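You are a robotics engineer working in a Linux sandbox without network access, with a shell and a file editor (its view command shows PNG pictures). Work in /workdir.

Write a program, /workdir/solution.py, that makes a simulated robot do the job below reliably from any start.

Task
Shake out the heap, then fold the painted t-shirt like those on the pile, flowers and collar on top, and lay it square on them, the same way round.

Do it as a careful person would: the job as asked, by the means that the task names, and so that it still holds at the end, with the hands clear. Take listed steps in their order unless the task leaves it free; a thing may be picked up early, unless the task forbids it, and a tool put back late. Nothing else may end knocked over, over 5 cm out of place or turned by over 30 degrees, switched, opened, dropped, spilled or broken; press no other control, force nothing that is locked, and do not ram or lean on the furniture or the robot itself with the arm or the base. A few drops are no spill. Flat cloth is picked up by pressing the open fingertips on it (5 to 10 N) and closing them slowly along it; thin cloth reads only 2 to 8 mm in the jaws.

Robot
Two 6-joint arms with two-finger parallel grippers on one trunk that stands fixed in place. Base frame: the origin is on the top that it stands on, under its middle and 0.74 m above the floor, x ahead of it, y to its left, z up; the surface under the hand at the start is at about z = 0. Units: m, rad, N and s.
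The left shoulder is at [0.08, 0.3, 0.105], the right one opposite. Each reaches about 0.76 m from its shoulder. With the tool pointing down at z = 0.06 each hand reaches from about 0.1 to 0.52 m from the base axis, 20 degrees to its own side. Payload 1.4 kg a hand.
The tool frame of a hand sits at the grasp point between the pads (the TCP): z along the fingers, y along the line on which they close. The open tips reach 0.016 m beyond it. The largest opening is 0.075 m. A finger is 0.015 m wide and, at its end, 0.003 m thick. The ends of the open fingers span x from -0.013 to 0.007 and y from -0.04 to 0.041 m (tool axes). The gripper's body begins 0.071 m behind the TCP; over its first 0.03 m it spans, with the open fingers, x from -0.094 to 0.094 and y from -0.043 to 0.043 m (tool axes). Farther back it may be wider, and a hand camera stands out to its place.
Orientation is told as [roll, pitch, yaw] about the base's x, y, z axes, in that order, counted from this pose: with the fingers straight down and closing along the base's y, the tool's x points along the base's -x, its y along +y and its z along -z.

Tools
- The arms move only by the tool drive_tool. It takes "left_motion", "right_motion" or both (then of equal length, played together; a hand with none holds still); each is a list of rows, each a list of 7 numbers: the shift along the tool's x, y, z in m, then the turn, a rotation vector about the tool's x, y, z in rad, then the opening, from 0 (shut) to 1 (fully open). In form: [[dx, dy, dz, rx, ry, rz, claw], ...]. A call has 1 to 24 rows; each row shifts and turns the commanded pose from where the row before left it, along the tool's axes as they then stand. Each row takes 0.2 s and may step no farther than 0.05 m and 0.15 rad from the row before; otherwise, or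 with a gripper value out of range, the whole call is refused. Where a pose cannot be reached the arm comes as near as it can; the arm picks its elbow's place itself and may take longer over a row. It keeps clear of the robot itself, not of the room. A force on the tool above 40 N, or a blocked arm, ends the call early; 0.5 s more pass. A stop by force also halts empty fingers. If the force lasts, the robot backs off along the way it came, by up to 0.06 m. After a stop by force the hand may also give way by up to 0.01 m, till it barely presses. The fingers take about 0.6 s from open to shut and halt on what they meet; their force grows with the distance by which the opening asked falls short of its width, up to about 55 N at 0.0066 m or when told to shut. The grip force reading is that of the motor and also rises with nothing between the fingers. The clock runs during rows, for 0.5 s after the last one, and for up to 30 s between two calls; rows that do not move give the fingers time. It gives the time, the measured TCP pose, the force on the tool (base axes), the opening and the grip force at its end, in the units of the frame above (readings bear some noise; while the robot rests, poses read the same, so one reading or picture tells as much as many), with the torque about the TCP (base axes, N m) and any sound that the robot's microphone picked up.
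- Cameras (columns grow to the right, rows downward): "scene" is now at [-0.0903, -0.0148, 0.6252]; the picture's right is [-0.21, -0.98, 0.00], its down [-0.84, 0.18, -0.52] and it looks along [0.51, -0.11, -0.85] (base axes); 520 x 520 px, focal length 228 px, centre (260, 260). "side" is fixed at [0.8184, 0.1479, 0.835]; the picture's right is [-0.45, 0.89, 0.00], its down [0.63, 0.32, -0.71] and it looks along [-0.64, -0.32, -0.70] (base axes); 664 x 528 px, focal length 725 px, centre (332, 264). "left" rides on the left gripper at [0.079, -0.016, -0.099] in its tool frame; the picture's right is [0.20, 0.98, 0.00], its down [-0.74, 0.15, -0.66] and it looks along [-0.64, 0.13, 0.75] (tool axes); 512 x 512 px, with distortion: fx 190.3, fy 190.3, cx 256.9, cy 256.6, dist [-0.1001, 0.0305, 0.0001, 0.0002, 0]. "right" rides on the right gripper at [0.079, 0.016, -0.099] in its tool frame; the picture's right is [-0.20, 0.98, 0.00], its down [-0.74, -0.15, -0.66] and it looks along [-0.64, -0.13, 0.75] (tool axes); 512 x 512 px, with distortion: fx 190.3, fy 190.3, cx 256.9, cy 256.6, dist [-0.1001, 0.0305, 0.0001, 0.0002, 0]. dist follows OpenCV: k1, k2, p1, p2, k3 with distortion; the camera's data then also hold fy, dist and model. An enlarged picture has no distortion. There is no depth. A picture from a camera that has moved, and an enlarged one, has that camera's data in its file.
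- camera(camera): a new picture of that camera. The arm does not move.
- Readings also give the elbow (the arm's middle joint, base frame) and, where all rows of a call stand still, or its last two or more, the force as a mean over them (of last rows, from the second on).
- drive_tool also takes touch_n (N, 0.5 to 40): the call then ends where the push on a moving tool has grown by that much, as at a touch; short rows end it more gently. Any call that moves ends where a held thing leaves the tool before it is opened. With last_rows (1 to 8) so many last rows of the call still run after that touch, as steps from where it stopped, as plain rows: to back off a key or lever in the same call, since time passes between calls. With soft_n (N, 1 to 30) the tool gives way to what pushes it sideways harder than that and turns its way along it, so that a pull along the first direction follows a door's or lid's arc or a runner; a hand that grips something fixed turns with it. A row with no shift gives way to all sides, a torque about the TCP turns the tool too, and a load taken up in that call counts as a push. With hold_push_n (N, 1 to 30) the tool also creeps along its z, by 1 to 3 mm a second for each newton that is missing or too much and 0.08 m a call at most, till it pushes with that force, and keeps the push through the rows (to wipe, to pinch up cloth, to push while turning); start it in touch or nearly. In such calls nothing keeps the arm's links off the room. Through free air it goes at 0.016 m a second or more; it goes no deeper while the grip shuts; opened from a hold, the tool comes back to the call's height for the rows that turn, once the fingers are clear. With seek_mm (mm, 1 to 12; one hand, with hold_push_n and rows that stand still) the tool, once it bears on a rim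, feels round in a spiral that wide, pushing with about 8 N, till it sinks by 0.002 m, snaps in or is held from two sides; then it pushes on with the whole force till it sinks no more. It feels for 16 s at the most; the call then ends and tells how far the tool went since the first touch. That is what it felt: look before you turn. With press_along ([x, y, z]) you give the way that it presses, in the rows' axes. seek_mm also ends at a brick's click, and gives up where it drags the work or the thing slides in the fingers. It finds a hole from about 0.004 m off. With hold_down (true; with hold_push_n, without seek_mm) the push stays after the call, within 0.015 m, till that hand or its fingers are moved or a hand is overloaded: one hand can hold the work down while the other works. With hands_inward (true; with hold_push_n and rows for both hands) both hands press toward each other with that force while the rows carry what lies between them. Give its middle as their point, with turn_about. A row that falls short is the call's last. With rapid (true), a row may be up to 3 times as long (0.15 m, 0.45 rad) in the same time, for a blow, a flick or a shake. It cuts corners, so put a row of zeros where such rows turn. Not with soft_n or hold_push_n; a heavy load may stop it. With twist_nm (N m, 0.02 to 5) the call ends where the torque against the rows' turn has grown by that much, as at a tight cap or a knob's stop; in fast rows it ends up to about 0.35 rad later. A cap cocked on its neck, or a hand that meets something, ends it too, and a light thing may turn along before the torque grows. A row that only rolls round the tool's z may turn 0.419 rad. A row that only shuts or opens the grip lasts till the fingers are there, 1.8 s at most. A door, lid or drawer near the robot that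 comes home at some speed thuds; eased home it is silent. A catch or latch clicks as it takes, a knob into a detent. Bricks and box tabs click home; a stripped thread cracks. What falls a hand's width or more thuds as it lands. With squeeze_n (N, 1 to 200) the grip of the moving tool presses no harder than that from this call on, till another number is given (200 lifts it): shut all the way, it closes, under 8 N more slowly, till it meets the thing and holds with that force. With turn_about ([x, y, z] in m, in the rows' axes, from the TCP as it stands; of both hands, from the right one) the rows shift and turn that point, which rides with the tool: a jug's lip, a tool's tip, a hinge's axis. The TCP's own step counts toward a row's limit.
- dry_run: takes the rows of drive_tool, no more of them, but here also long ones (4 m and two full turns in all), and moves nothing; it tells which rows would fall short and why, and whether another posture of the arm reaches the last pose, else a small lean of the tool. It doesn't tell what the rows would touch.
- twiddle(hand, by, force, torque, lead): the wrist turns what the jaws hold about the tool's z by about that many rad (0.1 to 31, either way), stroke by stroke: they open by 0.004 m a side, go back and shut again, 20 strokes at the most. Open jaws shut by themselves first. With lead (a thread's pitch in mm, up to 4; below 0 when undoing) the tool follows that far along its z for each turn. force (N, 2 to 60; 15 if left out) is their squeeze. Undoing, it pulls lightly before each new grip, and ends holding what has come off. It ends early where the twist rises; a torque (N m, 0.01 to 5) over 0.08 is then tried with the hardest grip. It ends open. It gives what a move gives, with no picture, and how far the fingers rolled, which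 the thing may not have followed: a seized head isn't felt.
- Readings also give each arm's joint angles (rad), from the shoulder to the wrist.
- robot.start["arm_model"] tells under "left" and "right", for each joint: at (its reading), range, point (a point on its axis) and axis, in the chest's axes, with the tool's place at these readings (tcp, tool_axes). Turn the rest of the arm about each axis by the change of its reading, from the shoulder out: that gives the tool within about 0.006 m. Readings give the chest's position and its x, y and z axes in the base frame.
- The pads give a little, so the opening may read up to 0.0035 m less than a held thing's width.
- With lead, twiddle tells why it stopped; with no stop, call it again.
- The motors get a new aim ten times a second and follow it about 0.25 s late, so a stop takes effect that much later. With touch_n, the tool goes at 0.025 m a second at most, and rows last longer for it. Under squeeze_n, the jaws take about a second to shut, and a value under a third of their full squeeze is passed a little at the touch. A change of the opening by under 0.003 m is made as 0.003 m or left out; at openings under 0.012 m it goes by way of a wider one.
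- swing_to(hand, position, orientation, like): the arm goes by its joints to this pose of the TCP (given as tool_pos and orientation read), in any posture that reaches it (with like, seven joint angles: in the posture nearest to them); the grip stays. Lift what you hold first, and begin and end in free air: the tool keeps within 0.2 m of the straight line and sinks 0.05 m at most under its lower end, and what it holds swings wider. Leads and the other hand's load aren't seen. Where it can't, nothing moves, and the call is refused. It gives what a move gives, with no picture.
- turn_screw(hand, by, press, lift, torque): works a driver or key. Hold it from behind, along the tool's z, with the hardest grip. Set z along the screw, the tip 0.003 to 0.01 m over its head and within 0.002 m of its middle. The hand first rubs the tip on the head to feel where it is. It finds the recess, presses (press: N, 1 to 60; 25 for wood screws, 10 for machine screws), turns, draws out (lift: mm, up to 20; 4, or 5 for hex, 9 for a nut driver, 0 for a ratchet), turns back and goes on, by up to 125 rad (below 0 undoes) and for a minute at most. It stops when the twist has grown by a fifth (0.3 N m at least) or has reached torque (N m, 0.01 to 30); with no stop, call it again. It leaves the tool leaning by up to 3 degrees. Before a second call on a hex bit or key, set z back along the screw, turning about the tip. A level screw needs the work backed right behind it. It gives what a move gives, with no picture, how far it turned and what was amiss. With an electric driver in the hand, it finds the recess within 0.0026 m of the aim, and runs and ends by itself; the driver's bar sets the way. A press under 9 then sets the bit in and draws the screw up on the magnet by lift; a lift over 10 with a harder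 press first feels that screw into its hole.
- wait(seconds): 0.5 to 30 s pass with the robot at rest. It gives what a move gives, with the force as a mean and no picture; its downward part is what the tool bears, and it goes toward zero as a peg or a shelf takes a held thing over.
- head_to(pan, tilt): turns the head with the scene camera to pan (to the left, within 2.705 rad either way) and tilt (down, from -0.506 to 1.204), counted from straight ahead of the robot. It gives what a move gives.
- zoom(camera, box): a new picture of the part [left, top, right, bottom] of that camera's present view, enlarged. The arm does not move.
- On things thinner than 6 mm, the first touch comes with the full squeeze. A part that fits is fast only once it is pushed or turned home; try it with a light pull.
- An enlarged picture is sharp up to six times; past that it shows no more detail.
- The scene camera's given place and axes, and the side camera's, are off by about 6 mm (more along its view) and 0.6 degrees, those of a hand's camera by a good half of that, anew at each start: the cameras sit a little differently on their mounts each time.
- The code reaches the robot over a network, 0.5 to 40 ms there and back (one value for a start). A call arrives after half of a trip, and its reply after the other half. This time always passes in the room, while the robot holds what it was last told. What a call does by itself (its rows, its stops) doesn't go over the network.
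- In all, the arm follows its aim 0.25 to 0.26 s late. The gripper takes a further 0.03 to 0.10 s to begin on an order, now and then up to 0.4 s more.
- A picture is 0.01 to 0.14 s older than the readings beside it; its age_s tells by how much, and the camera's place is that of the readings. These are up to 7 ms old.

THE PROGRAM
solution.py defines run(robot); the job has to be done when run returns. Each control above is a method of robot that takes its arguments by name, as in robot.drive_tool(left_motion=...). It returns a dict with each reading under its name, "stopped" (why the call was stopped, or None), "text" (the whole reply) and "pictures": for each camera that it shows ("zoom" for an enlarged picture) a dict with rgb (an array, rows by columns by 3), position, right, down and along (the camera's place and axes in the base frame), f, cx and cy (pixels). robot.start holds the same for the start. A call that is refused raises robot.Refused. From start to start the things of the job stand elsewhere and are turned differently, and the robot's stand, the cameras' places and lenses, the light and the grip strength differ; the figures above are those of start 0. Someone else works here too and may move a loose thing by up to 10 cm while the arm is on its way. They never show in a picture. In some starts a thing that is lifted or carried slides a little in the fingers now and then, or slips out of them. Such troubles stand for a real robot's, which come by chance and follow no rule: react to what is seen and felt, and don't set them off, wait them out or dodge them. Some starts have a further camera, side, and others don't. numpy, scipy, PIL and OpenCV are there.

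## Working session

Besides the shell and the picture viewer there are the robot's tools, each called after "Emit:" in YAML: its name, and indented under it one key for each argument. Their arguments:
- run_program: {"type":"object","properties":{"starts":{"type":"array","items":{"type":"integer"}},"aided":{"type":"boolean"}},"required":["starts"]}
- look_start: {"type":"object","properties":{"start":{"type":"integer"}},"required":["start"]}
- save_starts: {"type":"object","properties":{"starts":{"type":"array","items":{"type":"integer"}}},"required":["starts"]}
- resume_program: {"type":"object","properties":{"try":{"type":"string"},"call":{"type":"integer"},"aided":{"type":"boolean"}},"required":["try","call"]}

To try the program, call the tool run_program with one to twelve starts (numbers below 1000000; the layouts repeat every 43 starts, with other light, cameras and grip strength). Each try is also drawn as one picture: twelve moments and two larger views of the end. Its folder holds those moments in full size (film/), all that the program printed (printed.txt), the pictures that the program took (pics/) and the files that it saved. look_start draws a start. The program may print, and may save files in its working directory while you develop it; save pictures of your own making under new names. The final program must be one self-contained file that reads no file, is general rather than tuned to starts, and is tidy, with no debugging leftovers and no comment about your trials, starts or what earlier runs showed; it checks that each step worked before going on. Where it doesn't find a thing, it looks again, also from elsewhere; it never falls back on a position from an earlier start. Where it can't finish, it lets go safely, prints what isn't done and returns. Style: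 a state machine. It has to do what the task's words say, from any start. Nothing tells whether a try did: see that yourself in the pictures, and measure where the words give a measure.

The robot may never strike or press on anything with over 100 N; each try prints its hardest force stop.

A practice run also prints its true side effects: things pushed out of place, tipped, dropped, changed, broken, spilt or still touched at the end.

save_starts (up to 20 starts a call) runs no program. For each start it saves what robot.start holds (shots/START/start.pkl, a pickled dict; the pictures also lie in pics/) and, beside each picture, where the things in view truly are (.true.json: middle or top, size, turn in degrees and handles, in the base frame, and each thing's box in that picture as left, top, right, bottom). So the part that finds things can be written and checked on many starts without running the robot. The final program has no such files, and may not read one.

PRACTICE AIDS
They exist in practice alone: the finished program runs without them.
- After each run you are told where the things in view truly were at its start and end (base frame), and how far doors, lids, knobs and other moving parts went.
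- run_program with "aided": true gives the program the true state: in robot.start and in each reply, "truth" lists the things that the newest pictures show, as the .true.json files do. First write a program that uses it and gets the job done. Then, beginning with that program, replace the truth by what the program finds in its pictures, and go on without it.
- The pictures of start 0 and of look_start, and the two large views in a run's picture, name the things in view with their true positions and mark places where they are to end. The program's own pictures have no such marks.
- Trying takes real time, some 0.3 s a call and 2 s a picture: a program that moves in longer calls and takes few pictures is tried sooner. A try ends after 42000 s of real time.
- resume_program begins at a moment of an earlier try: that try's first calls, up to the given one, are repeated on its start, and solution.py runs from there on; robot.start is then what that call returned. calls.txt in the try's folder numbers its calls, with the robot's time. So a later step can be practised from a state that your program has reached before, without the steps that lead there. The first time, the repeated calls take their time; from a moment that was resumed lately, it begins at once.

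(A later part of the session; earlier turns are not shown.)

```bash
cd /workdir/dev && cat p3.py
```

```text
# ------------------------------------------------------------------ motion

def leg(step=0.048, rows=1, curved=False, **goals):
    """A stretch of way, straight or curved round the arm's foot.

    Each hand's goal is (point, axes, jaw), with None for no change.
    """
    return step, rows, curved, goals


class Arms:
    """Both arms, commanded by where their fingertips are to be."""

    def __init__(self, robot, eye):
        self.robot, self.room = robot, eye.room
        self.reply = robot.start
        self.error = {hand: np.zeros(9) for hand in HANDS}
        self.sent = {hand: self.reading(hand) for hand in HANDS}
        self.wish = {hand: self.sent[hand][1] for hand in HANDS}
        self.jaw = {hand: OPENING for hand in HANDS}
        self.rests = {}

    def find_rest(self, hand, eye, cloth):
        """A pose in which the arm hides the least of the table, and none of these points, from the scene camera."""
        swing, radius, z = np.mgrid[-1.3:0.65:0.1, 0.22:0.58:0.04, 0.1:0.17:0.06].reshape(3, -1)
        points = at(BASE[hand] + radius[:, None] * heading(-SIDE[hand] * swing), z)
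        axes = tool_axes(hand, points, np.outer(2 * z + 3 * (radius - 0.38).clip(0), [1, 0, 0]))
        balls = forward(hand, inverse(hand, points, axes))[2]
        table = at(np.mgrid[0.1:0.72:0.04, -0.4:0.45:0.04].reshape(2, -1).T, 0)
        table = table[self.room.inside(table) > 0]
        hidden = [(eye.uncovered(table, each, BALLS) < 0.02).mean() + 2 * (eye.uncovered(cloth, each, BALLS) < 0.04).mean() for each in balls]
        costs = (hidden + 10 * self.room.fault(hand, points, axes) + 2 * (0.035 - self.room.clearance(balls)).clip(0)
                 + 0.03 * norm(points - self.sent[hand][0]))
        self.rests[hand] = points[costs.argmin()], axes[costs.argmin()]

    def reading(self, hand):
        roll, pitch, yaw = self.reply[hand + "_orientation"]
        axes = turn(2, yaw) @ turn(1, pitch) @ turn(0, roll) @ DOWN
        return np.array(self.reply[hand + "_tool_pos"]) + axes @ TIP, axes

    @staticmethod
    def corrected(hand, pose, error):
        """The true pose behind a reading, given offsets of the joints and a shift."""
        tip, axes, _ = forward(hand, inverse(hand, *pose) + error[:6])
        return tip + error[6:], axes

    def uncorrected(self, hand, point, axes):
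        error = self.error[hand]
        return forward(hand, inverse(hand, point - error[6:], axes) - error[:6])[:2]

    def pose(self, hand):
        return self.corrected(hand, self.reading(hand), self.error[hand])

    def aim(self, hand):
        return self.corrected(hand, self.sent[hand], self.error[hand])

    def balls(self, hand):
        return forward(hand, inverse(hand, *self.pose(hand)))[2]

    def width(self, hand):
        return self.reply[hand + "_grip_width"]

    def trace(self, legs):
        """Each hand's way in small steps of point, attitude and jaw; its last wish for axes; where the legs end."""
        ways = {}
        for hand in HANDS:
            point, axes = self.aim(hand)
            ways[hand] = [np.r_[point, attitude(hand, point, axes), self.jaw[hand]]]
        wishes, marks = dict(self.wish), [0]
        for _, _, curved, goals in legs:
            ends = {hand: way[-1].copy() for hand, way in ways.items()}
            for hand, (point, wish, jaw) in goals.items():
                end = ends[hand]
                end[:3], end[6] = end[:3] if point is None else point, end[6] if jaw is None else jaw
                if point is not None or wish is not None:
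                    wishes[hand] = wishes[hand] if wish is None else wish
                    angles = attitude(hand, end[:3], wishes[hand])
                    if wish is None:
                        angles[2] = end[5] + wrap(angles[2] - end[5])
                    end[3:6] = self.room.lean(hand, end[:3], angles)[0]
            count = 1 + int(max(max(norm((ends[hand] - way[-1])[:3]) / 0.02, norm((ends[hand] - way[-1])[3:6]) / 0.12)
                                for hand, way in ways.items()))
            for hand, way in ways.items():
                steps = np.linspace(way[-1], ends[hand], count + 1)
                if curved:
                    outward = steps[[0, -1], :2] - BASE[hand]
                    swing, radius = np.linspace(*np.c_[bearing(outward), norm(outward)], count + 1).T
                    steps[:, :2] = BASE[hand] + radius[:, None] * heading(swing)
                way.extend(steps[1:])
            marks.append(marks[-1] + count)
        return {hand: np.array(way) for hand, way in ways.items()}, wishes, marks

    def plan(self, legs, unchecked=0):
        """The poses of each moving hand row by row, the last wishes for axes, and the worst fault on the way."""
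        ways, wishes, marks = self.trace(legs)
        moving = [hand for hand in HANDS if any(hand in each[-1] for each in legs)]
        for hand in moving:
            ways[hand][:, 3:6] = self.room.lean_along(hand, ways[hand][:, :3], ways[hand][:, 3:6])
        poses = {hand: (way[:, :3], tool_axes(hand, way[:, :3], way[:, 3:6])) for hand, way in ways.items()}
        faults = [self.room.fault(hand, *poses[hand]) for hand in moving] + [crowding(poses["left"], poses["right"])]
        shifts = np.max([norm(np.diff(points, axis=0)) for points, _ in poses.values()], 0)
        turns = np.max([Rotation.from_matrix(axes[:-1].swapaxes(1, 2) @ axes[1:]).magnitude() for _, axes in poses.values()], 0)
        grace = (1.3 - np.r_[0, np.cumsum(shifts)] / 0.2).clip(0, 1)
        fault = max((each - each[0] * grace)[marks[unchecked]:].max() for each in faults)
        stations, careful = [], 0.6 * ndimage.minimum_filter1d(apart(poses["left"], poses["right"]), 7)[1:].clip(0.04)
        for (step, count, _, _), first, last in zip(legs, marks, marks[1:]):
            steps = np.minimum(step, careful + 2 * (careful - 0.04).clip(0))
            times = np.maximum(np.maximum(shifts / steps, turns / np.where(steps > 0.05, 0.3, 0.14))[first:last], 1e-6)
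            times = np.r_[0, np.cumsum(times)]
            count = max(count, int(np.ceil(times[-1] - 0.03)))
            stations += list(np.interp(np.linspace(0, times[-1], count + 1)[1:], times, np.arange(first, last + 1)))
        rows = {hand: np.array([np.interp(stations, np.arange(len(column)), column) for column in ways[hand].T]).T for hand in moving}
        return ({hand: [(row[:3], tool_axes(hand, row[:3], row[3:6]), row[6]) for row in rows[hand]] for hand in moving},
                wishes, fault)

    def rows(self, ways, most_shift, most_turn):
        """Relative rows for drive_tool; a step that is too long is cut up."""
        rows = {hand: [] for hand in ways}
        last = {hand: (self.sent[hand][0] - self.sent[hand][1] @ TIP, self.sent[hand][1]) for hand in ways}
        for poses in zip(*ways.values()):
            goals = {hand: (point - axes @ TIP, axes, jaw) for hand, (point, axes, jaw) in zip(ways, poses)}
            parts = int(max(max(norm(goals[hand][0] - last[hand][0]) / most_shift,
                                norm(rotvec(last[hand][1], goals[hand][1])) / most_turn) for hand in ways)) + 1
            for hand, (point, axes, jaw) in goals.items():
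                shift, spin = (point - last[hand][0]) / parts, rotvec(last[hand][1], axes) / parts
                frame = last[hand][1]
                for _ in range(parts):
                    rows[hand].append([float(v) for v in (*(frame.T @ shift), *spin, np.clip(jaw / OPENING, 0, 1))])
                    frame = frame @ Rotation.from_rotvec(spin).as_matrix()
                last[hand] = point, axes
        return rows

    def move(self, *legs):
        self.move_best([legs])

    def press(self, *legs):
        """Play legs whose goals lie beyond what the hands touch."""
        self.play(*self.plan(legs)[:2], False)

    def move_best(self, routes):
        legs, ways, wishes = self.choose(routes)
        self.play(ways, wishes, any(each[0] > 0.05 for each in legs))

    def choose(self, routes):
        """The first clear one of the routes, else the best if it is nearly clear, with its plan."""
        plans = []
        for legs in routes:
            plans.append((legs, *self.plan(legs)))
            if plans[-1][3] < 0.004:
                break
        *best, fault = min(plans, key=lambda plan: plan[3])
        if fault > 0.014:
            raise Setback("the arms have no clear way")
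        return best

    def move_true(self, legs):
        """Play legs with the hands' lag made up for, if there is room for that."""
        self.move_best([self.made_up(legs), legs])

    def play(self, ways, wishes, rapid):
        ways = {hand: [(*self.uncorrected(hand, point, axes), jaw) for point, axes, jaw in way]
                for hand, way in ways.items()}
        rows = self.rows(ways, *((0.149, 0.449) if rapid else (0.0499, 0.149)))
        self.wish = wishes
        options = {"rapid": True} if rapid else {}
        for first in range(0, max(map(len, rows.values())), 24):
            part = {hand + "_motion": rows[hand][first:first + 24] for hand in rows}
            self.reply = self.robot.drive_tool(**part, **options)
            stopped = self.reply["stopped"]
            trouble = stopped or ("hand out of reach" in self.reply["text"] and "a hand fell short")
            if trouble:
                for hand in ways:
                    self.jaw[hand] = part[hand + "_motion"][-1][6] * OPENING
                    self.settle(hand, not stopped)
                raise Setback(trouble)
        for hand, way in ways.items():
            self.sent[hand], self.jaw[hand] = way[-1][:2], way[-1][2]

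    def settle(self, hand, anew):
        """Take the measured pose for the commanded one, as it is after a stop or else once it is sent anew."""
        self.sent[hand] = self.reading(hand)
        if anew:
            with suppress(self.robot.Refused):
                self.reply = self.robot.swing_to(hand=hand, position=self.reply[hand + "_tool_pos"], like=self.reply[hand + "_joint angles"],
                                                 orientation=self.reply[hand + "_orientation"])

    @staticmethod
    def pressing(hand, point, axes, force):
        """The pose to send a hand to, so that its soft joints press straight down at a point with a force."""
        q = inverse(hand, point, axes)
        levers = (forward(hand, q[..., None, :] + 0.01 * np.eye(6))[0] - forward(hand, q[..., None, :])[0])[..., 2] / 0.01
        tip, axes, _ = forward(hand, q - force * levers / STIFFNESS)
        return tip - 0.004 * UP, axes

    def pinch_options(self, hand, point, closing, slack, sweep, rough=False, dip=0.0):
        """The best poses with level fingertips that close near a direction: where they start, their axes and their costs."""
        yaw, tilt = np.radians(np.mgrid[-180:180:20, -39:40:13] if rough else np.mgrid[-180:180:10, -48:49:6]).reshape(2, -1)
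        point, closing = point[..., None, :], closing[..., None, :]
        axes = turn(2, bearing(closing) - np.pi / 2 + yaw) @ turn(1, tilt) @ turn(0, -dip * np.sign(np.cos(yaw))) @ DOWN
        starts = point + sweep * at(axes[..., 1], 0) * (1.4 * np.cos(yaw)).clip(-1, 1)[:, None]
        faults = self.room.fault(hand, starts, axes) * (1 + rough)
        if not rough:
            faults += self.room.fault(hand, *self.pressing(hand, point, axes, 8.0)) + self.room.fault(hand, starts + 0.055 * UP, axes)
        roll = attitude(hand, point, axes)[..., 2]
        costs = 1000 * faults + (np.sin(yaw) / slack) ** 4 + 2 * tilt ** 2 + 12 * tilt ** 4 + 0.1 * roll ** 2 + 100 * (np.abs(roll) > 1.85)
        best = np.argsort(costs)[..., :12 if rough else 90]
        return (np.take_along_axis(starts, best[..., None], -2), np.take_along_axis(axes, best[..., None, None], -3),
                np.take_along_axis(costs, best, -1))

    def attitudes(self, ways, wishes):
        """Legs that take both hands on from their first poses, turned as nearly as room allows to the wished axes; their cost."""
        grid = np.mgrid[-0.6:1.81:0.15, -0.9:0.91:0.3, -1.8:1.81:0.45].reshape(3, -1).T
        stages = []
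        for i in range(len(ways["left"])):
            options, edge = [], unit(ways["left"][i] - ways["right"][i])
            for hand in HANDS:
                point, wish = ways[hand][i], wishes[hand][i]
                angles = np.vstack([attitude(hand, point, wish), grid])
                axes = tool_axes(hand, point, angles)
                balls = forward(hand, inverse(hand, point, axes))[2]
                costs = 300 * self.room.fault(hand, point, axes) + 2 * (1 - axes @ (edge @ wish) @ edge) + 0.7 * (1 - axes[:, :, 2] @ wish[:, 2])
                best = np.argsort(costs)[:150] if stages else [0]
                options.append((angles[best], costs[best], balls[best, 4:]))
            angles, costs, balls = zip(*options)
            gaps = cdist(balls[0].reshape(-1, 3), balls[1].reshape(-1, 3)).reshape(balls[0].shape[:2] * 2) - BALLS[4:, None, None] - BALLS[4:]
            total = costs[0][:, None] + costs[1] + 400 * (0.03 - gaps.min((1, 3))).clip(0)
            changes = [cdist(now, before, "sqeuclidean") for now, before in zip(angles, stages[-1][0] if stages else angles)]
            if stages:
                total += (((stages[-1][1] + changes[0][..., None]).min(1))[:, None] + changes[1]).min(2)
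            stages.append((angles, total, changes))
        legs, ahead = [], 0
        for i, (angles, total, changes) in reversed(list(enumerate(stages))):
            picks = np.unravel_index((total + ahead).argmin(), total.shape)
            ahead = changes[0][picks[0]][:, None] + changes[1][picks[1]]
            legs.insert(0, leg(0.035, **{hand: (ways[hand][i], tool_axes(hand, ways[hand][i], each[pick]), None)
                                         for hand, each, pick in zip(HANDS, angles, picks)}))
        return legs[1:], stages[-1][1].min()

    def made_up(self, legs):
        """The legs with their goals shifted by as much as the hands now trail and sag."""
        lags = {hand: np.clip(self.aim(hand)[0] - self.pose(hand)[0], -0.012, [0.012, 0.012, 0.03]) for hand in HANDS}
        return [(*pace, {hand: (point + lags[hand], *rest) for hand, (point, *rest) in goals.items()}) for *pace, goals in legs]

    def detour(self, goals):
        """Legs by which the hands get round each other and the room, found by growing random trees from both ends."""
        poses = [{hand: self.aim(hand) for hand in HANDS}, {hand: goals.get(hand, self.aim(hand))[:2] for hand in HANDS}]
        ends = np.array([[np.r_[point, self.room.lean(hand, point, attitude(hand, point, axes))[0]]
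                          for hand, (point, axes) in each.items()] for each in poses])
        scale, moving = np.array([1.0, 1.0, 1.0, 0.2, 0.2, 0.12]), np.array([[hand in goals] for hand in HANDS])

        def faults(states):
            pair = [(each[:, :3], tool_axes(hand, each[:, :3], each[:, 3:])) for hand, each in zip(HANDS, states.swapaxes(0, 1))]
            floor = (ends[:, None, :, 2] + 0.4 * (norm(states[..., :2] - ends[:, None, :, :2]) - 0.03).clip(0)).min(0).clip(None, 0.07)
            return sum(map(self.room.fault, HANDS, *zip(*pair))) + crowding(*pair) + (floor - states[..., 2]).clip(0).sum(-1)

        def advance(here, there):
            states = np.linspace(here, there, 2 + int(norm((there - here) * scale).max() / 0.015))
            grace = (1.3 - norm((states - ends[:, None]) * scale).max(-1) / 0.15).clip(0, 1)
            good = np.argmax(np.r_[faults(states) > 0.002 + end_faults @ grace, True])
            return states[good - 1 if good == len(states) else max(good - 2, 0)]

        def grow(tree, target):
            path = min(tree, key=lambda path: np.square((path[-1] - target) * scale).sum())
            tree.append([*path, advance(path[-1], target)])
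            return tree[-1][-1]

        end_faults, trees, dice = faults(ends), [[[end]] for end in ends], np.random.default_rng(0)
        for count in range(500):
            target = ends[0] + dice.uniform(-0.3, 1.3, (2, 1)).clip(0, 1) * (ends[1] - ends[0])
            target += moving * dice.uniform(0, 0.14, (2, 1)) * dice.normal(size=(2, 6)) / scale
            reached = grow(trees[count % 2], target)
            if np.allclose(grow(trees[1 - count % 2], reached), reached):
                path = trees[0][-1] + trees[1][-1][-2::-1]
                while len(path) > 1:
                    path = next((path[i:] for i in range(len(path) - 1, 1, -1) if np.allclose(advance(path[0], path[i]), path[i])), path[1:])
                    yield leg(0.06, **{hand: (state[:3], tool_axes(hand, state[:3], state[3:]), goals[hand][2])
                                       for hand, state in zip(HANDS, path[0]) if hand in goals})
                return
        raise Setback("the arms have no clear way")

    def travel(self, **goals):
        """Go through free air to goals, coming from above where there is room for that."""
        def routes():
            lifts = {hand: (at(self.aim(hand)[0], 0.09), None, None) for hand in goals if self.aim(hand)[0][2] < 0.07}
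            overs = {hand: (at(point, max(0.09, point[2])), *rest) for hand, (point, *rest) in goals.items()}
            downs = {hand: goal for hand, goal in goals.items() if goal[0][2] < 0.09}
            yield [each for each in (leg(0.07, **lifts), leg(0.08, curved=True, **overs), leg(0.03, **downs)) if each[-1]]
            yield list(self.detour(goals))

        self.move_best(routes())

    def park(self, *hands):
        """Take hands out of the scene camera's view of the table."""
        goals = {hand: (*self.rests[hand], None) for hand in hands or HANDS if norm(self.aim(hand)[0] - self.rests[hand][0]) > 0.04}
        if goals:
            self.travel(**goals)


def calibrate(arms, eye):
    """Show the fingertips over free spots of the table, touch them, and fit the arms' and the camera's errors."""
    grid, room = eye.GRID, eye.room
    sights, touches = [], []
    for hand in HANDS:
        options = []
        for xy in np.mgrid[0.16:0.6:0.035, -0.3:0.31:0.035].reshape(2, -1).T:
            point = at(xy, 0.04)
            angles, fault = room.lean(hand, point, np.zeros(3))
            if fault > 0 or abs(angles[0]) > 0.5 or room.inside(xy) < 0.05:
                continue
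            axes = tool_axes(hand, point, angles + np.outer([-0.9, -0.45, 0, 0.45, 0.9], UP))
            poses = {hand: (point, axes), OTHER[hand]: arms.aim(OTHER[hand])}
            faults = room.fault(hand, point, axes) + room.fault(hand, at(xy, 0), axes) + crowding(poses["left"], poses["right"])
            margins = [min(eye.uncovered(point, balls[:-2], BALLS[:-2] + 0.012), eye.uncovered(point, arms.balls(OTHER[hand]), BALLS))
                       for balls in forward(hand, inverse(hand, point, axes))[2]] - 100 * faults
            if margins.max() > 0.02:
                options.append((point, axes[margins.argmax()]))
        tried, wanted = [], len(sights) + 6
        while len(sights) < wanted and len(tried) < 9:
            free = -grid.depth(eye.view().cloth)
            options = [(point, axes) for point, axes in options if grid.sample(free, point) > 0.05]
            if not options:
                break
            apart = [min([norm(point - t) for t in tried], default=-norm(point - [0.3, 0, 0])) for point, _ in options]
            point, axes = options.pop(int(np.argmax(apart)))
            tried.append(point)
            try:
                arms.travel(**{hand: (point, axes, 0.0)})
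                pose = arms.reading(hand)
                picture = eye.close_up([pose[0] + 0.07 * at(heading(k * np.pi / 2), 0) for k in range(4)])
                pixel = find_fingertip(picture, pose[0], pose[1][:, 2])
                if pixel is not None:
                    sights.append((hand, pose, picture, pixel))
                arms.press(leg(0.008, **{hand: (*arms.pressing(hand, at(point, -0.004), axes, 4.0), None)}))
                touches.append((hand, arms.reading(hand)))
            except Setback:
                continue
        arms.park(hand)
    fit_errors(arms, eye, sights, touches)
    return sights, touches


def fit_errors(arms, eye, sights, touches):
    spread = np.array([0.01] * 3 + [0.006] * 3 + ([0.015, 0.015, 0.02, 0.04, 0.04, 0.03] + [0.003] * 3) * 2)

    def misfit(x):
        errors = dict(zip(HANDS, x[6:].reshape(2, 9)))
        gaps = [Arms.corrected(hand, pose, errors[hand])[0][2] for hand, pose in touches]
        for hand, pose, picture, pixel in sights:
            point, _ = Arms.corrected(hand, pose, errors[hand])
            gaps += list((project(picture, point, x[:6]) - pixel) * norm(point - picture["position"]) / picture["f"])
        return np.array(gaps) / 0.002

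    def soft(x):
        gaps = misfit(x * spread)
        return np.r_[gaps / (1 + (gaps / 2.5) ** 2) ** 0.35, x]

    x = least_squares(soft, np.zeros(24), max_nfev=12).x * spread
    eye.error = x[:6]
    arms.error = dict(zip(HANDS, x[6:].reshape(2, 9)))
    return misfit(x) * 2
```

```bash
cd /workdir/dev && cat p4.py
```

```text
# ---------------------------------------------------------- handling cloth

Grip = namedtuple("Grip", "point axes start")


class Sight:
    """The shirt in one view: its cells, the tips of its outline, and whether it shows flowers."""

    def __init__(self, view, mask):
        self.view, self.grid, self.mask = view, view.grid, mask
        self.middle = self.grid.xy[mask].mean(0)
        self.flowers = self.grid.xy[mask & view.yellow]
        self.rim = self.grid.outline(mask)
        disc = np.mgrid[-1:1.01:0.2, -1:1.01:0.2].reshape(2, -1).T
        disc = disc[norm(disc) < 1.01] * 0.04
        covered = self.grid.sample(mask, self.rim[:, None] + disc)
        share = ndimage.uniform_filter1d(covered.mean(1), 5, mode="wrap")
        peaks = np.flatnonzero((share == ndimage.minimum_filter1d(share, 25, mode="wrap")) & (share < 0.43))
        self.corners = []
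        for i in peaks[np.argsort(share[peaks])]:
            if all(norm(self.rim[i] - corner[0]) > 0.015 for corner in self.corners):
                self.corners.append((self.rim[i], unit(covered[i] @ disc), share[i]))


class Box:
    """The rectangle round a folded shirt: its frame, whose y points to the collar, its half sizes, and how well the shirt fills it."""

    def __init__(self, rim, collar):
        degrees = cv2.minAreaRect(rim.astype(np.float32))[2]
        angle = max(np.radians(degrees + np.arange(4) * 90), key=lambda angle: across(heading(angle)) @ collar)
        own = spun(rim, -angle)
        low, high = np.percentile(own, [4, 96], axis=0)
        self.frame, self.collar = Site(spun((low + high) / 2, angle), angle), across(heading(angle))
        self.width, self.length = (high - low) / 2
        self.fill = cv2.contourArea(own.astype(np.float32)) / np.prod(high - low)

    def fits(self, shortest, longest):
        return 0.165 < 2 * self.width < 0.215 and shortest < 2 * self.length < longest and self.fill > 0.85


class Site:
    """A place and direction on the table at which a move, told in its own frame, is made."""

    def __init__(self, origin, angle):
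        self.origin, self.angle = origin, np.asarray(angle)

    def __call__(self, points):
        points = np.asarray(points, float)
        if self.angle.ndim:
            points = points[..., None, :]
        return at(self.origin + spun(points[..., :2], self.angle), points[..., 2])

    def ways(self, ways):
        return {hand: self(way) for hand, way in ways.items()}


class Bench:
    """The robot at its table: what it sees, and the moves that it makes with cloth."""

    def __init__(self, robot):
        self.eye = Eye(robot)
        self.room, self.grid = self.eye.room, self.eye.GRID
        self.arms = Arms(robot, self.eye)
        self.reach = Reach(self.room)
        self.pile = None
        self.holding = set()

    def look(self):
        view = self.eye.view()
        self.pile.follow(view)
        table = self.room.inside(self.grid.xy) > -0.15
        parts = blobs(morph(view.cloth & table & ~self.pile.mask(self.grid), cv2.MORPH_OPEN, 2), 1500)
        if not parts:
            raise Setback("the shirt is not to be seen")
        return Sight(view, parts[0])

    def grips(self, *choices, slack=1.1, sweep=0.0, dip=0.0):
        """Poses to pinch in and their cost, the best first; a choice gives each hand a point and a way of closing."""
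        found = []
        for spots in choices:
            options = {hand: (self.arms.aim(hand)[0][None, None], self.arms.aim(hand)[1][None], np.zeros(1), np.ones(1)) for hand in HANDS}
            for hand, (point, closing) in spots.items():
                starts, axes, costs = self.arms.pinch_options(hand, point, closing, slack, sweep, dip=dip)
                costs += 100 * (self.room.inside(point) < 0.02) + 100 * (self.pile.distance(point) < 0.025)
                options[hand] = np.stack(np.broadcast_arrays(point, starts + 0.04 * UP)), axes, costs, axes[:, :2, 1] @ closing > 0, starts
            left, right = options["left"], options["right"]
            gaps = apart((left[0][:, :, None], left[1][:, None]), (right[0][:, None], right[1])).min(0)
            costs = left[2][:, None] + right[2] + 1200 * (0.026 - gaps).clip(0) + 12 * (0.05 - gaps).clip(0)
            flips = 2 * left[3][:, None] + right[3]
            for flip in np.unique(flips):
                best = np.unravel_index(np.where(flips == flip, costs, np.inf).argmin(), costs.shape)
                found.append(({hand: Grip(spots[hand][0], options[hand][1][i], options[hand][4][i]) for hand, i in zip(HANDS, best) if hand in spots}, costs[best]))
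        return sorted(found, key=lambda each: each[1])

    @staticmethod
    def either_way(*spots):
        return [dict(zip(HANDS, order)) for order in (spots, spots[::-1])]

    def best_course(self, choices, course):
        """Of the ways to pinch, the one that best allows the course to follow; gives it, and the legs of that course."""
        plans = []
        for grips, cost in choices:
            if cost < min(choices[0][1] + 5, 14):
                legs, more = self.arms.attitudes(*course(grips))
                lifted = leg(**{hand: (grip.point + 0.025 * UP, grip.axes, None) for hand, grip in grips.items()})
                fault = self.arms.plan([lifted, *legs], 1)[2]
                plans += [(cost + 0.25 * more + 300 * fault, grips, legs)] * int(fault < 0.014)
                print('  course', round(cost, 1), round(more, 1), round(fault, 3), [attitude(h, *grips[h][:2]).round(1).tolist() for h in HANDS])
        if not plans:
            raise Setback("the hands have no room for the next move")
        return min(plans, key=lambda plan: plan[0])[1:]

    def rough_costs(self, spots, slack):
        """Roughly what it costs to pinch with both hands, for many pairs of points and ways of closing."""
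        (_, left, costs), (_, right, more) = (self.arms.pinch_options(hand, *spots[hand], slack, 0.0, True) for hand in HANDS)
        gaps = apart((spots["left"][0][:, None, None], left[:, :, None]), (spots["right"][0][:, None, None], right[:, None]))
        return (costs[:, :, None] + more[:, None] + 600 * (0.03 - gaps).clip(0)).min((1, 2))

    def pinch(self, grips, opening=0.04, force=7.0):
        """Press the open fingertips on the cloth, close them slowly along it and lift a little.

        A grip that starts beyond its point keeps the inner finger put, while the other sweeps in all layers of the edge.
        """
        arms = self.arms
        starts, ends = {hand: grip.start for hand, grip in grips.items()}, {hand: grip.point for hand, grip in grips.items()}

        def above(points, height):
            return {hand: (point + lag[hand] + height * UP, grips[hand].axes, None) for hand, point in points.items()}

        def pressed(points, share, jaw=None):
            return {hand: (*arms.pressing(hand, point + lag[hand], grips[hand].axes, share * force), jaw) for hand, point in points.items()}

        arms.travel(**{hand: (point + 0.055 * UP, grips[hand].axes, opening) for hand, point in starts.items()})
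        lag = {hand: at(point - arms.pose(hand)[0], 0) for hand, point in starts.items()}
        self.holding |= set(grips)
        arms.press(leg(0.02, **above(starts, 0.006)), leg(rows=3, **pressed(starts, 0.9)))
        try:
            arms.press(leg(rows=7, **pressed(ends, 1.15, 0.0)), leg(rows=2, **pressed(ends, 1.0)))
        except Setback:
            arms.press(leg(rows=3, **pressed(ends, 1.0, 0.0)))
        arms.press(leg(0.02, **above(ends, 0.025)))
        self.check_hold()

    def check_hold(self):
        if any(self.arms.width(hand) < 0.001 for hand in self.holding):
            raise Setback("a hand holds no cloth")

    def release(self, *hands, rise=0.06, stroke=np.zeros(2)):
        """Let go, smooth the pinched edges with a stroke, and draw the fingers back and up."""
        arms = self.arms

        def each(share, back, jaw=None):
            aims = {hand: arms.aim(hand) for hand in hands}
            return {hand: (point + at(share * stroke, 0.003) + back * unit(0.6 * UP - axes[:, 2]), None, jaw) for hand, (point, axes) in aims.items()}

        arms.move_best([leg(rows=3, **each(0.4 * reach, 0, 0.03)), leg(0.02, **each(reach, 0)), leg(0.03, **each(reach, share * rise))]
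                       for reach, share in ((1, 1), (1, 0.5), (0.4, 1), (0, 1), (0, 0.5), (0, 0)))
        self.holding -= set(hands)

    def unfit(self, xy):
        """How bad a place on the table is for cloth to lie."""
        xy = xy[..., :2]
        feet = np.minimum(np.minimum(norm(xy - BASE["left"]), norm(xy - BASE["right"])), norm(xy)) - 0.06
        walls = self.room.from_walls(xy)
        room = np.array([self.pile.distance(xy) - 0.01, feet, self.room.inside(xy), walls - 0.03, xy[..., 0] - 0.04])
        return (30 * (-room).clip(0) + 2 * (0.04 - room).clip(0, 0.04)).sum(0)

    def sites(self, ways, cloth, angles, later, trouble):
        """Sites at which the hands can follow their ways, the cloth finds room and later points are in reach."""
        x, y, angle = (a.ravel() for a in np.meshgrid(np.arange(0.12, 0.56, 0.015), np.arange(-0.33, 0.34, 0.015), angles))
        origin, costs = np.c_[x, y], 0.5 * np.hypot(x - 0.3, y)

        def reaching(site, points):
            return sum(np.min([self.reach.cost(hand, site(each)) for hand in HANDS if key != OTHER[hand]], 0).max(0)
                       for key, each in points.items())

        def crowded(site):
            points = {hand: site(ways[hand]) if hand in ways else self.arms.aim(hand)[0] for hand in HANDS}
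            return 50 * crowding(*[(point, self.holding_axes(hand, point)) for hand, point in points.items()]).max(0)

        for term, keep in ((lambda site: reaching(site, {hand: way[[0, -1]] for hand, way in ways.items()}), 12000),
                           (lambda site: reaching(site, ways) + reaching(site, later) + self.unfit(site(cloth)).sum(0), 1200),
                           (trouble, 400), (crowded, 400)):
            costs = costs + term(Site(origin, angle))
            best = np.argsort(costs)[:keep]
            origin, angle, costs = origin[best], angle[best], costs[best]
        penalties = np.zeros(len(costs))
        for _ in range(10):
            best = (costs + penalties).argmin()
            yield Site(origin[best], angle[best]), costs[best]
            penalties += 0.5 * (norm(origin - origin[best]) + 0.2 * np.abs(angle - angle[best]) < 0.035)

    def site(self, ways, cloth, angles, later, trouble=lambda site: 0):
        """The best of the sites whose ways the arms can really take, and its cost."""
        tried = []
        for site, cost in self.sites(ways, np.array(cloth), np.radians(angles), later, trouble):
            extra = 200 * self.arms.plan(self.along(site.ways(ways)), 1)[2]
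            tried.append((site, cost + extra))
            if extra < 0.3:
                break
        return min(tried, key=lambda each: each[1])

    @staticmethod
    def holding_axes(hand, point):
        """Axes for hanging cloth, the fingers pointing the more outward the higher and farther they are."""
        tilt = np.minimum(2.4 * point[..., 2] + 3 * (norm(point[..., :2] - BASE[hand]) - 0.48).clip(0), 1.3)
        return tool_axes(hand, point, tilt[..., None] * [1, 0, 0])

    def along(self, ways, step=0.06):
        """Legs that take held cloth through each hand's points."""
        return [leg(step, **{hand: (point, self.holding_axes(hand, point), None) for hand, point in zip(ways, points)})
                for points in zip(*ways.values())]

    def hoist(self, ways):
        """Lift held cloth to the first points of the ways, straight or else by going up them backward."""
        heres = {hand: self.arms.aim(hand)[0] for hand in ways}
        last = len(next(iter(ways.values()))) - 1
        routes = []
        for join in dict.fromkeys((last // 2, 1, 0, last)):
            for rise in (0.12, 0.04):
                first = {hand: (at(here + 0.15 * (ways[hand][join] - here), here[2] + rise), None, None) for hand, here in heres.items()}
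                routes.append([leg(0.07, **first), *self.along({hand: way[join::-1] for hand, way in ways.items()}, 0.07)])
        self.arms.move_best(routes)
        self.check_hold()

    def shake(self, ways, times=2):
        """Jerk the hanging cloth to and fro at the first points of the ways."""
        rest = leg(**{hand: (None, None, None) for hand in ways})
        jerks = [{hand: [way[0] + size * unit((way[1] - way[0]) * [1, 1, drop]), way[0]] for hand, way in ways.items()}
                 for size, drop in ((0.1, 0.2), (0.07, 0.5), (0.05, 1.0))]
        self.arms.move_best([*self.along(jerk, 0.14), rest] * times for jerk in jerks)
        self.check_hold()

    def draw(self, ways, step=0.06):
        """Lay hanging cloth down by drawing it along the table."""
        self.arms.move(*self.along({hand: way[1:] for hand, way in ways.items()}, step))
        self.check_hold()

    def stretch(self):
        """Draw the hands apart, low over the table, till the cloth between them is taut; gives its length."""
        def ways(span):
            return {hand: np.array([[0.0, SIDE[hand] * span / 2, z] for z in (0.15, 0.12)]) for hand in HANDS}

        def measured():
            return norm(self.arms.pose("left")[0] - self.arms.pose("right")[0])

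        site, _ = self.site(ways(0.5), [(x, y, 0) for x in (-0.08, 0.08) for y in (-0.2, 0, 0.2)], np.arange(-60, 61, 10), {})
        span = float(np.clip(measured() + 0.04, 0.3, 0.5))
        self.hoist(site.ways(ways(span)))
        while span - measured() < 0.018 and span < 0.5:
            span = min(span + 0.06, 0.5)
            self.draw({hand: way[::-1] for hand, way in site.ways(ways(span)).items()})
        return span - 2 * max(span - measured() - 0.012, 0)

    def fold(self, choices, target, arch, twist=0.0, opening=0.04):
        """Pinch the cloth, carry the pinched points over in an arch to their targets, and let go."""
        shares, rises = np.array([(0, 0), (0.1, 0.6), (0.32, 1), (0.56, 0.9), (0.77, 0.5), (0.9, 0.2), (1, 0)]).T[..., None]
        start = sum(grip.point for grip in choices[0][0].values()) / 2
        onward = unit(sum(target(grip.point) - grip.point for grip in choices[0][0].values())[:2])
        leaning = Rotation.from_rotvec(0.8 * shares * at(across(onward), 0)).as_matrix()

        def course(grips):
            shifts = {hand: target(grip.point) - grip.point for hand, grip in grips.items()}
            return ({hand: grips[hand].point + shares * shift + (0.02 + arch * rises * norm(shift) / 2) * UP for hand, shift in shifts.items()},
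                    {hand: leaning @ turn(2, twist * shares[:, 0] ** 0.5 * np.sign((grip.point - start)[:2] @ across(onward))) @ grip.axes
                     for hand, grip in grips.items()})

        grips, legs = self.best_course(choices, course)
        self.pinch(grips, opening)
        self.arms.move(*legs[:-1])
        self.arms.move_true(legs[-1:])
        self.check_hold()
        self.release(*HANDS, stroke=0.01 * onward)

    def put_down(self):
        """Lower whatever the hands hold toward the middle of the table and let it go."""
        arms = self.arms
        heres = {hand: arms.aim(hand)[0] for hand in self.holding}
        try:
            if any(here[2] > 0.12 and arms.width(hand) > 0.001 for hand, here in heres.items()):
                spots = {hand: np.array([0.28, 0.12 * SIDE[hand] * (len(heres) - 1), 0.1]) for hand in heres}
                arms.move_best([self.along({hand: [at(here + share * (spots[hand] - here), 0.1), spots[hand]]
                                            for hand, here in heres.items()}) for share in (0.9, 0.5, 0.0)])
        finally:
            if heres:
                self.release(*heres, rise=0.04)
```

```bash
cd /workdir/dev && cat p5.py
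```

```text
# ----------------------------------------------------------------- the job

class Job(Bench):
    """The state machine: each state is a method that gives the next one."""
    WIDTH = 0.19
    SLEEVE = 0.19
    INSET, COLLAR_BITE = 0.021, 0.03

    def __init__(self, robot):
        super().__init__(robot)
        self.folds, self.collar, self.strip = 0, None, heading(np.pi / 2)
        self.rehangs = 0
        self.failed = []
        self.tried = []

    def survey(self):
        """Take the arms out of the way, find the errors of arms and camera, and find the pile."""
        cloth = np.zeros(self.grid.shape, bool)
        for _ in range(3):
            cloth |= self.eye.view().cloth & (self.room.inside(self.grid.xy) > 0)
            for hand in HANDS:
                self.arms.find_rest(hand, self.eye, at(self.grid.xy[morph(cloth, cv2.MORPH_DILATE, 12)][::150], 0.02))
            self.arms.park()
        calibrate(self.arms, self.eye)
        self.pile = self.room.pile = Pile(self.eye, self.eye.view())
        for hand in HANDS:
            self.arms.find_rest(hand, self.eye, at(self.grid.xy[self.pile.distance(self.grid.xy) < 0.02][::100], 0.05))
        return self.judge

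    def recover(self):
        self.put_down()
        return self.judge if self.pile else self.survey

    def judge(self):
        """Look how the shirt lies and choose what to do with it; the last fold begun may or may not have been made."""
        self.arms.park()
        self.sight = sight = self.look()
        self.lie = lie = Lie(self.grid, sight.mask, sight.corners)
        if self.folds >= 2:
            self.box = Box(self.eye.at_height(sight.rim, 0.01), self.collar)
            self.collar = self.box.collar
            if self.box.length < 0.15 and len(sight.flowers) and self.folds == 3 and self.collar @ self.strip > 0:
                self.box = Box(self.eye.at_height(sight.rim, 0.015), -self.collar)
                self.collar = self.box.collar
        choices = ((self.stack, self.folds == 3 and self.box.fits(0.195, 0.25)),
                   (self.fold_half, self.folds >= 2 and self.box.fits(0.39, 0.46)),
                   (self.fold_side, self.folds in (1, 2) and lie.misfit < 0.0045 and lie.side_fold() is not None),
                   (self.spread, self.folds < 2 and lie.misfit < 0.0075),
                   (self.rehang, self.folds < 2 and self.grid.area(sight.mask) > 0.045 and self.rehangs < 4))
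        return next((state for state, fits in choices if fits and self.failed.count(state) < 3), self.shake_out)

    def laid(self, folds=0):
        self.release(*HANDS)
        self.folds, self.failed = folds, []
        return self.judge

    # Shaking out: the lowest point of hanging cloth is one of its corners.

    def pinch_corner(self, corners, hand, inset=0.02):
        """Pinch the first of the corners that the hand can take."""
        for point, inward, _ in corners:
            grips, cost = self.grips({hand: (at(point + inset * inward, 0), across(inward))})[0]
            if cost < 4:
                self.tried.append(point)
                return self.pinch(grips)
        raise Setback("no corner of the shirt is in reach")

    def plan_trail(self, hand):
        """A way for one hand to lay the hanging shirt's tail where the other can pinch it; its site and cost."""
        way = np.linspace([0.08, 0.0, 0.53], [-0.37, 0.0, 0.2], 4)
        tail = np.array([[0.0, 0.0, 0.0], [-0.1, 0.07, 0.0], [-0.1, -0.07, 0.0], [-0.2, 0.06, 0.0], [-0.2, -0.06, 0.0], [-0.28, 0.0, 0.0]])
        site, cost = self.site({hand: way}, tail, np.arange(-50, 51, 10) - 90 * SIDE[hand], {OTHER[hand]: tail[:3]})
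        return {hand: site(way)}, site, cost

    def shake_out(self):
        """Hang the shirt from one hand, shake it, lay its tail on the table and pinch that with the other."""
        sight = self.sight
        self.folds = self.rehangs = 0

        def rank(corner):
            return 2 * corner[2] - norm(corner[0] - sight.middle) + sum(norm(corner[0] - old) < 0.03 for old in self.tried[-4:])

        plans = {hand: self.plan_trail(hand) for hand in HANDS}
        corners = [(self.eye.at_height(point, 0.015), inward, share) for point, inward, share in sorted(sight.corners, key=rank)]
        hand = min(HANDS, key=lambda hand: plans[hand][2] + self.room.hemmed_in[hand])
        ways, site, _ = plans[hand]
        self.pinch_corner(corners + [(sight.middle, heading(0.0), 1.0)], hand, 0.025)
        self.hoist(ways)
        self.shake(ways, 3)
        self.draw(ways, 0.07)
        corners = [corner for corner in self.look().corners if norm(corner[0] - site.origin) < 0.3]
        self.pinch_corner(sorted(corners, key=lambda corner: 0.1 * corner[2] - corner[0] @ heading(site.angle))[:2], OTHER[hand])
        return self.lay_across

    def rehang(self):
        """Take the corner that hung lowest, which is a true one, and a sharp one next to it."""
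        self.folds, self.rehangs = 0, self.rehangs + 1
        corners = self.sight.corners[:7]
        pairs = [(one, other) for one in corners for other in corners if one is not other]
        if not pairs:
            return self.shake_out
        ends = max(pairs, key=lambda pair: norm(pair[0][0] - pair[1][0]))
        aside = across(unit(ends[1][0] - ends[0][0]))

        def rank(pair):
            (apex, _, sharp), (point, _, also_sharp) = pair
            return sharp + also_sharp + 2 * abs(norm(apex - point) - 0.34) - 2 * abs((apex - ends[0][0]) @ aside)

        for pair in sorted(pairs, key=rank)[:8]:
            grips, cost = self.grips(*self.either_way(*[(at(point + 0.018 * inward, 0), across(inward)) for point, inward, _ in pair]))[0]
            if cost < 5 and norm(pair[0][0] - pair[1][0]) > 0.18:
                self.pinch(grips)
                return self.lay_across
        return self.shake_out

    def lay_across(self):
        """Hang the shirt taut between both hands, shake it and lay it down."""
        span = self.stretch()
        height = np.interp(span, [0.35, 0.47], [0.47, 0.35])
        ways = {hand: np.linspace([height - 0.02, SIDE[hand] * span / 2, height], [0.0, SIDE[hand] * span / 2, 0.05], 4) for hand in HANDS}
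        edge = ((0.02, 0.08), (0.02, span / 2), (0.14, 0.19), (height - 0.08, 0.16), (height - 0.08, 0.05))
        cloth = np.array([(x, side * y, 0) for side in (1, -1) for x, y in edge])
        later = {hand: np.array([[0.0, SIDE[hand] * span / 2, 0], [height - 0.12, SIDE[hand] * 0.12, 0]]) for hand in HANDS}
        ways = self.site(ways, cloth, np.arange(-80, 81, 8), later)[0].ways(ways)
        self.hoist(ways)
        self.shake(ways)
        self.draw(ways)
        return self.laid()

    # Spreading and folding

    def spot(self, name, side):
        """Where and how to pinch a point of the pattern, or None if it does not lie free."""
        lie, sight = self.lie, self.sight
        own = np.array(lie.SPOTS[name]) * [side, 1]
        if not lie.lies_free(own):
            return None
        point, inner = lie.placed(lie.fit, np.array([own, own + 0.01 * np.array(lie.INWARD[name]) * [side, 1]]))
        if name == "shoulder":
            inward = unit(inner - point)
            return at(sight.rim[norm(sight.rim - point).argmin()] + 0.016 * inward, 0), across(inward)
        tip, inward, _ = min(sight.corners, key=lambda corner: norm(corner[0] - point))
        return (at(tip + 0.02 * inward, 0), across(inward)) if norm(tip - point) < 0.05 else None

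    def spread(self):
        """Hang the shirt by one side and lay it down; if it comes to lie on its face, fold that side over too."""
        lie, options = self.lie, []
        for side in (1, -1):
            spots = self.spot("hem", side), self.spot("shoulder", side)
            if any(spot is None for spot in spots):
                continue
            inward = np.diff(lie.placed(lie.fit, np.array([[0.16 * side, -0.27], [0.15 * side, -0.27]])), axis=0)[0]
            for hem_hand in HANDS:
                grips, cost = self.grips({hem_hand: spots[0], OTHER[hem_hand]: spots[1]})[0]
                flips = across(inward) @ (grips["left"].point - grips["right"].point)[:2] < 0
                if cost < 6:
                    options.append((0.3 * cost - 1.5 * flips + (hem_hand == "left"), hem_hand, grips, flips))
        if not options:
            return self.rehang
        _, hem_hand, grips, flips = min(options, key=lambda option: option[0])
        ways, overs = self.plan_spread(hem_hand)
        self.folds = 0
        self.pinch(grips)
        self.hoist(ways)
        self.shake(ways)
        chest = np.mgrid[-0.08:0.08:0.008, -0.08:0.08:0.008].reshape(2, -1).T
        hem, top = ways[hem_hand][0], ways[OTHER[hem_hand]][0]
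        on_its_face = self.eye.sees_flowers(top + (chest[:, :1] + 0.11) * unit(hem - top) + (chest[:, 1:] - 0.15) * UP)
        self.draw(ways)
        if flips and on_its_face:
            self.draw(overs, 0.035)
        return self.laid(int(flips and on_its_face))

    def plan_spread(self, hem_hand):
        """The hands' ways down and then back over the fold, at a site that also suits the later folds."""
        top = -SIDE[hem_hand]
        path = np.array([(0.29, 0.45), (0.15, 0.315), (0.01, 0.175), (-0.125, 0.035), (-0.085, 0.05), (-0.045, 0.02)])
        ways = {hem_hand: at(np.c_[path[:, 0], np.full(6, -0.2 * top)], path[:, 1]),
                OTHER[hem_hand]: at(np.c_[path[:, 0] + 0.005, np.full(6, 0.172 * top)], path[:, 1])}
        cloth = np.array([(-0.12, 0.2), (-0.12, 0), (-0.12, -0.215), (0.03, -0.215), (0.16, -0.215), (0.16, -0.14), (0.16, -0.07),
                          (0.16, 0.0), (0.22, 0.03), (0.27, 0.115), (0.15, 0.18), (0.03, 0.215)]) * [1, top]
        ends = [[0.0, 0.21 * top, 0.0], [0.0, -0.225 * top, 0.0]]
        later = {hem_hand: np.array([[0.146, -0.2 * top, 0], *ends]), OTHER[hem_hand]: np.array([[0.23, 0.11 * top, 0], *ends])}

        def trouble(site):
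            def corner(x, y):
                return site([x * top * 0.075, y * top, 0]), spun(np.array([x, np.sign(y)]) * top, site.angle)

            hem = {hand: corner(-side, -0.195) for hand, side in self.pile_sides().items()}
            turning = self.turning({hand: point for hand, (point, _) in hem.items()})
            return (0.5 * np.minimum(*[self.rough_costs(spots, 1.1) for spots in self.either_way(corner(1, 0.195), corner(-1, 0.195))])
                    + 0.5 * self.rough_costs(hem, 0.9) + (np.abs(turning) - 1.2).clip(0) ** 2)

        ways = self.site(ways, at(cloth, 0), np.arange(-60, 91, 5), later, trouble)[0].ways(ways)
        return {hand: way[:4] for hand, way in ways.items()}, {hand: way[3:] for hand, way in ways.items()}

    def within(self, point, height, inset=INSET):
        """The nearest place at which both fingertips stand on the shirt, whose edge lies at a height."""
        places = self.grid.xy[self.grid.depth(self.grid.fill(self.eye.at_height(self.sight.rim, height))) >= inset]
        return at(places[norm(places - point[:2]).argmin()], 0)

    def fold_side(self):
        """Fold the second side over, by its hem and its sleeve."""
        lie = self.lie
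        side, outward = -lie.side_fold(), -heading(lie.fit[3])
        shirt, self.collar = Site(lie.fit[:2], lie.fit[2]), side * across(outward)
        line = 0.75 * self.WIDTH + (outward @ lie.unfolded(np.array([0.0, -0.1])) - lie.fit[4]) / 2
        hem, sleeve = (self.within(shirt([x * side, y, 0]), 0.003) for x, y in ((0.18, -0.44), (self.SLEEVE + 0.01, -0.045)))

        def target(point):
            return point + at(2 * (line - point[:2] @ outward) * outward + 0.02 * ((2 * point - hem - sleeve)[:2] @ self.collar) * self.collar, 0)

        self.folds = 2
        self.fold(self.grips(*self.either_way((hem, outward), (sleeve, outward)), slack=0.9), target, 0.8)
        return self.judge

    def fold_half(self):
        """Fold the collar down onto the hem, by the two ends of the neckline."""
        frame, spots = self.box.frame, []
        rim = spun(self.eye.at_height(self.sight.rim, 0.003) - frame.origin, -frame.angle)
        for side in (-1, 1):
            x, y = max(rim[np.abs(side * rim[:, 0] - 0.055) < 0.03], key=lambda point: point[1])
            spots.append((frame([x + side * 0.005, y - 0.017, 0]), spun(np.array([side, 0.6]), frame.angle)))
        beside = (spots[0][0] + spots[1][0])[:2] / 2 @ heading(frame.angle)

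        def target(point):
            return frame([1.06 * (point[:2] @ heading(frame.angle) - beside), 0.045 - self.box.length, 0.065])

        self.folds = 3
        self.fold(self.grips(*self.either_way(*spots)), target, 0.55, opening=0.03)
        return self.judge

    def pile_sides(self):
        """The side of the pile that each hand takes, so that neither has to reach farther than it must."""
        corners = {side: Site(self.pile.middle, self.pile.angle)([0.075 * side, -0.1, 0])[:2] for side in (1, -1)}
        return min(({"left": side, "right": -side} for side in (1, -1)),
                   key=lambda sides: max(norm(corners[side] - BASE[hand]) for hand, side in sides.items()))

    def turning(self, points):
        """How far the line between the hands at these points has to turn, without crossing the arms, to lie as on the pile."""
        return wrap(self.pile.angle - self.pile_sides()["left"] * np.pi / 2) - wrap(bearing(points["left"] - points["right"]) - np.pi / 2)

    def carry_course(self, grips):
        """The hands' ways and wished axes to lift the folded shirt, turn it in the air and draw it onto the pile."""
        span, middle = (grips["left"].point - grips["right"].point)[:2], (grips["left"].point + grips["right"].point) / 2
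        hanging, top = self.box.length + (middle[:2] - self.box.frame.origin) @ self.collar, self.pile.HEIGHT
        rising = [middle + at(-back * self.collar, z) for back, z in ((0, 0.025), (0.03, 0.1), (0.09, 0.17), (0.15, top + hanging + 0.04))]
        laying = Site(self.pile.middle, self.pile.angle)([(0, y - self.box.length, top + z) for y, z in (
            (0.0, hanging + 0.04), (0.0, hanging - 0.01), (0.3 * hanging, 0.75 * hanging), (0.7 * hanging, 0.47 * hanging), (hanging, 0.035))])
        angle = self.turning({hand: grip.point for hand, grip in grips.items()})
        shares = np.linspace(0, 1, 5 + int(abs(angle) / 0.7))[1:-1]
        middles = np.vstack([rising, rising[-1] + shares[:, None] * (laying[0] - rising[-1]), laying])
        turns = turn(2, angle * np.r_[np.zeros(len(rising)), shares, np.ones(len(laying))])
        ways = {hand: middles + turns @ at(SIDE[hand] * (span / 2 + 0.003 * unit(span)), 0) for hand in HANDS}
        shifts = at(np.mgrid[-0.1:0.11:0.02, -0.1:0.11:0.02].reshape(2, -1).T, 0)
        costs = sum(self.reach.cost(hand, way[2:-5, None] + shifts) for hand, way in ways.items()) + 8 * norm(shifts)
        for hand, points in ways.items():
            points[2:-5] += shifts[costs.argmin(1)]
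            outward = points[:, :2] - BASE[hand]
            over = (norm(outward) - SHOULDER[0] - np.sqrt(0.757 ** 2 - (points[:, 2] - SHOULDER[1]) ** 2)).clip(0)
            points -= at(outward * (over / norm(outward))[:, None], 0)
        return ways, {hand: turns @ grip.axes for hand, grip in grips.items()}

    def stack(self):
        """Hang the folded shirt by its shoulders and hem, and lay it on the pile from the fold to the collar."""
        box = self.box
        hem = 0.41 - 3 * box.length
        spots = {hand: (box.frame([side * (box.width - 0.02), min(hem - 0.018, box.length - 0.03), 0]), side * heading(box.frame.angle))
                 for hand, side in self.pile_sides().items()}
        grips, legs = self.best_course(self.grips(spots, slack=0.7, sweep=0.025), self.carry_course)
        self.pinch(grips, 0.06)
        self.arms.move(*legs[:-4])
        self.check_hold()
        self.hanging()
        self.arms.move_true(legs[-4:-1])
        self.arms.move_true(legs[-1:])
        self.release(*HANDS, stroke=0.01 * across(heading(self.pile.angle)))
        return self.inspect

    def hanging(self):
        pass

    def inspect(self):
        self.arms.park()
        return None
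```

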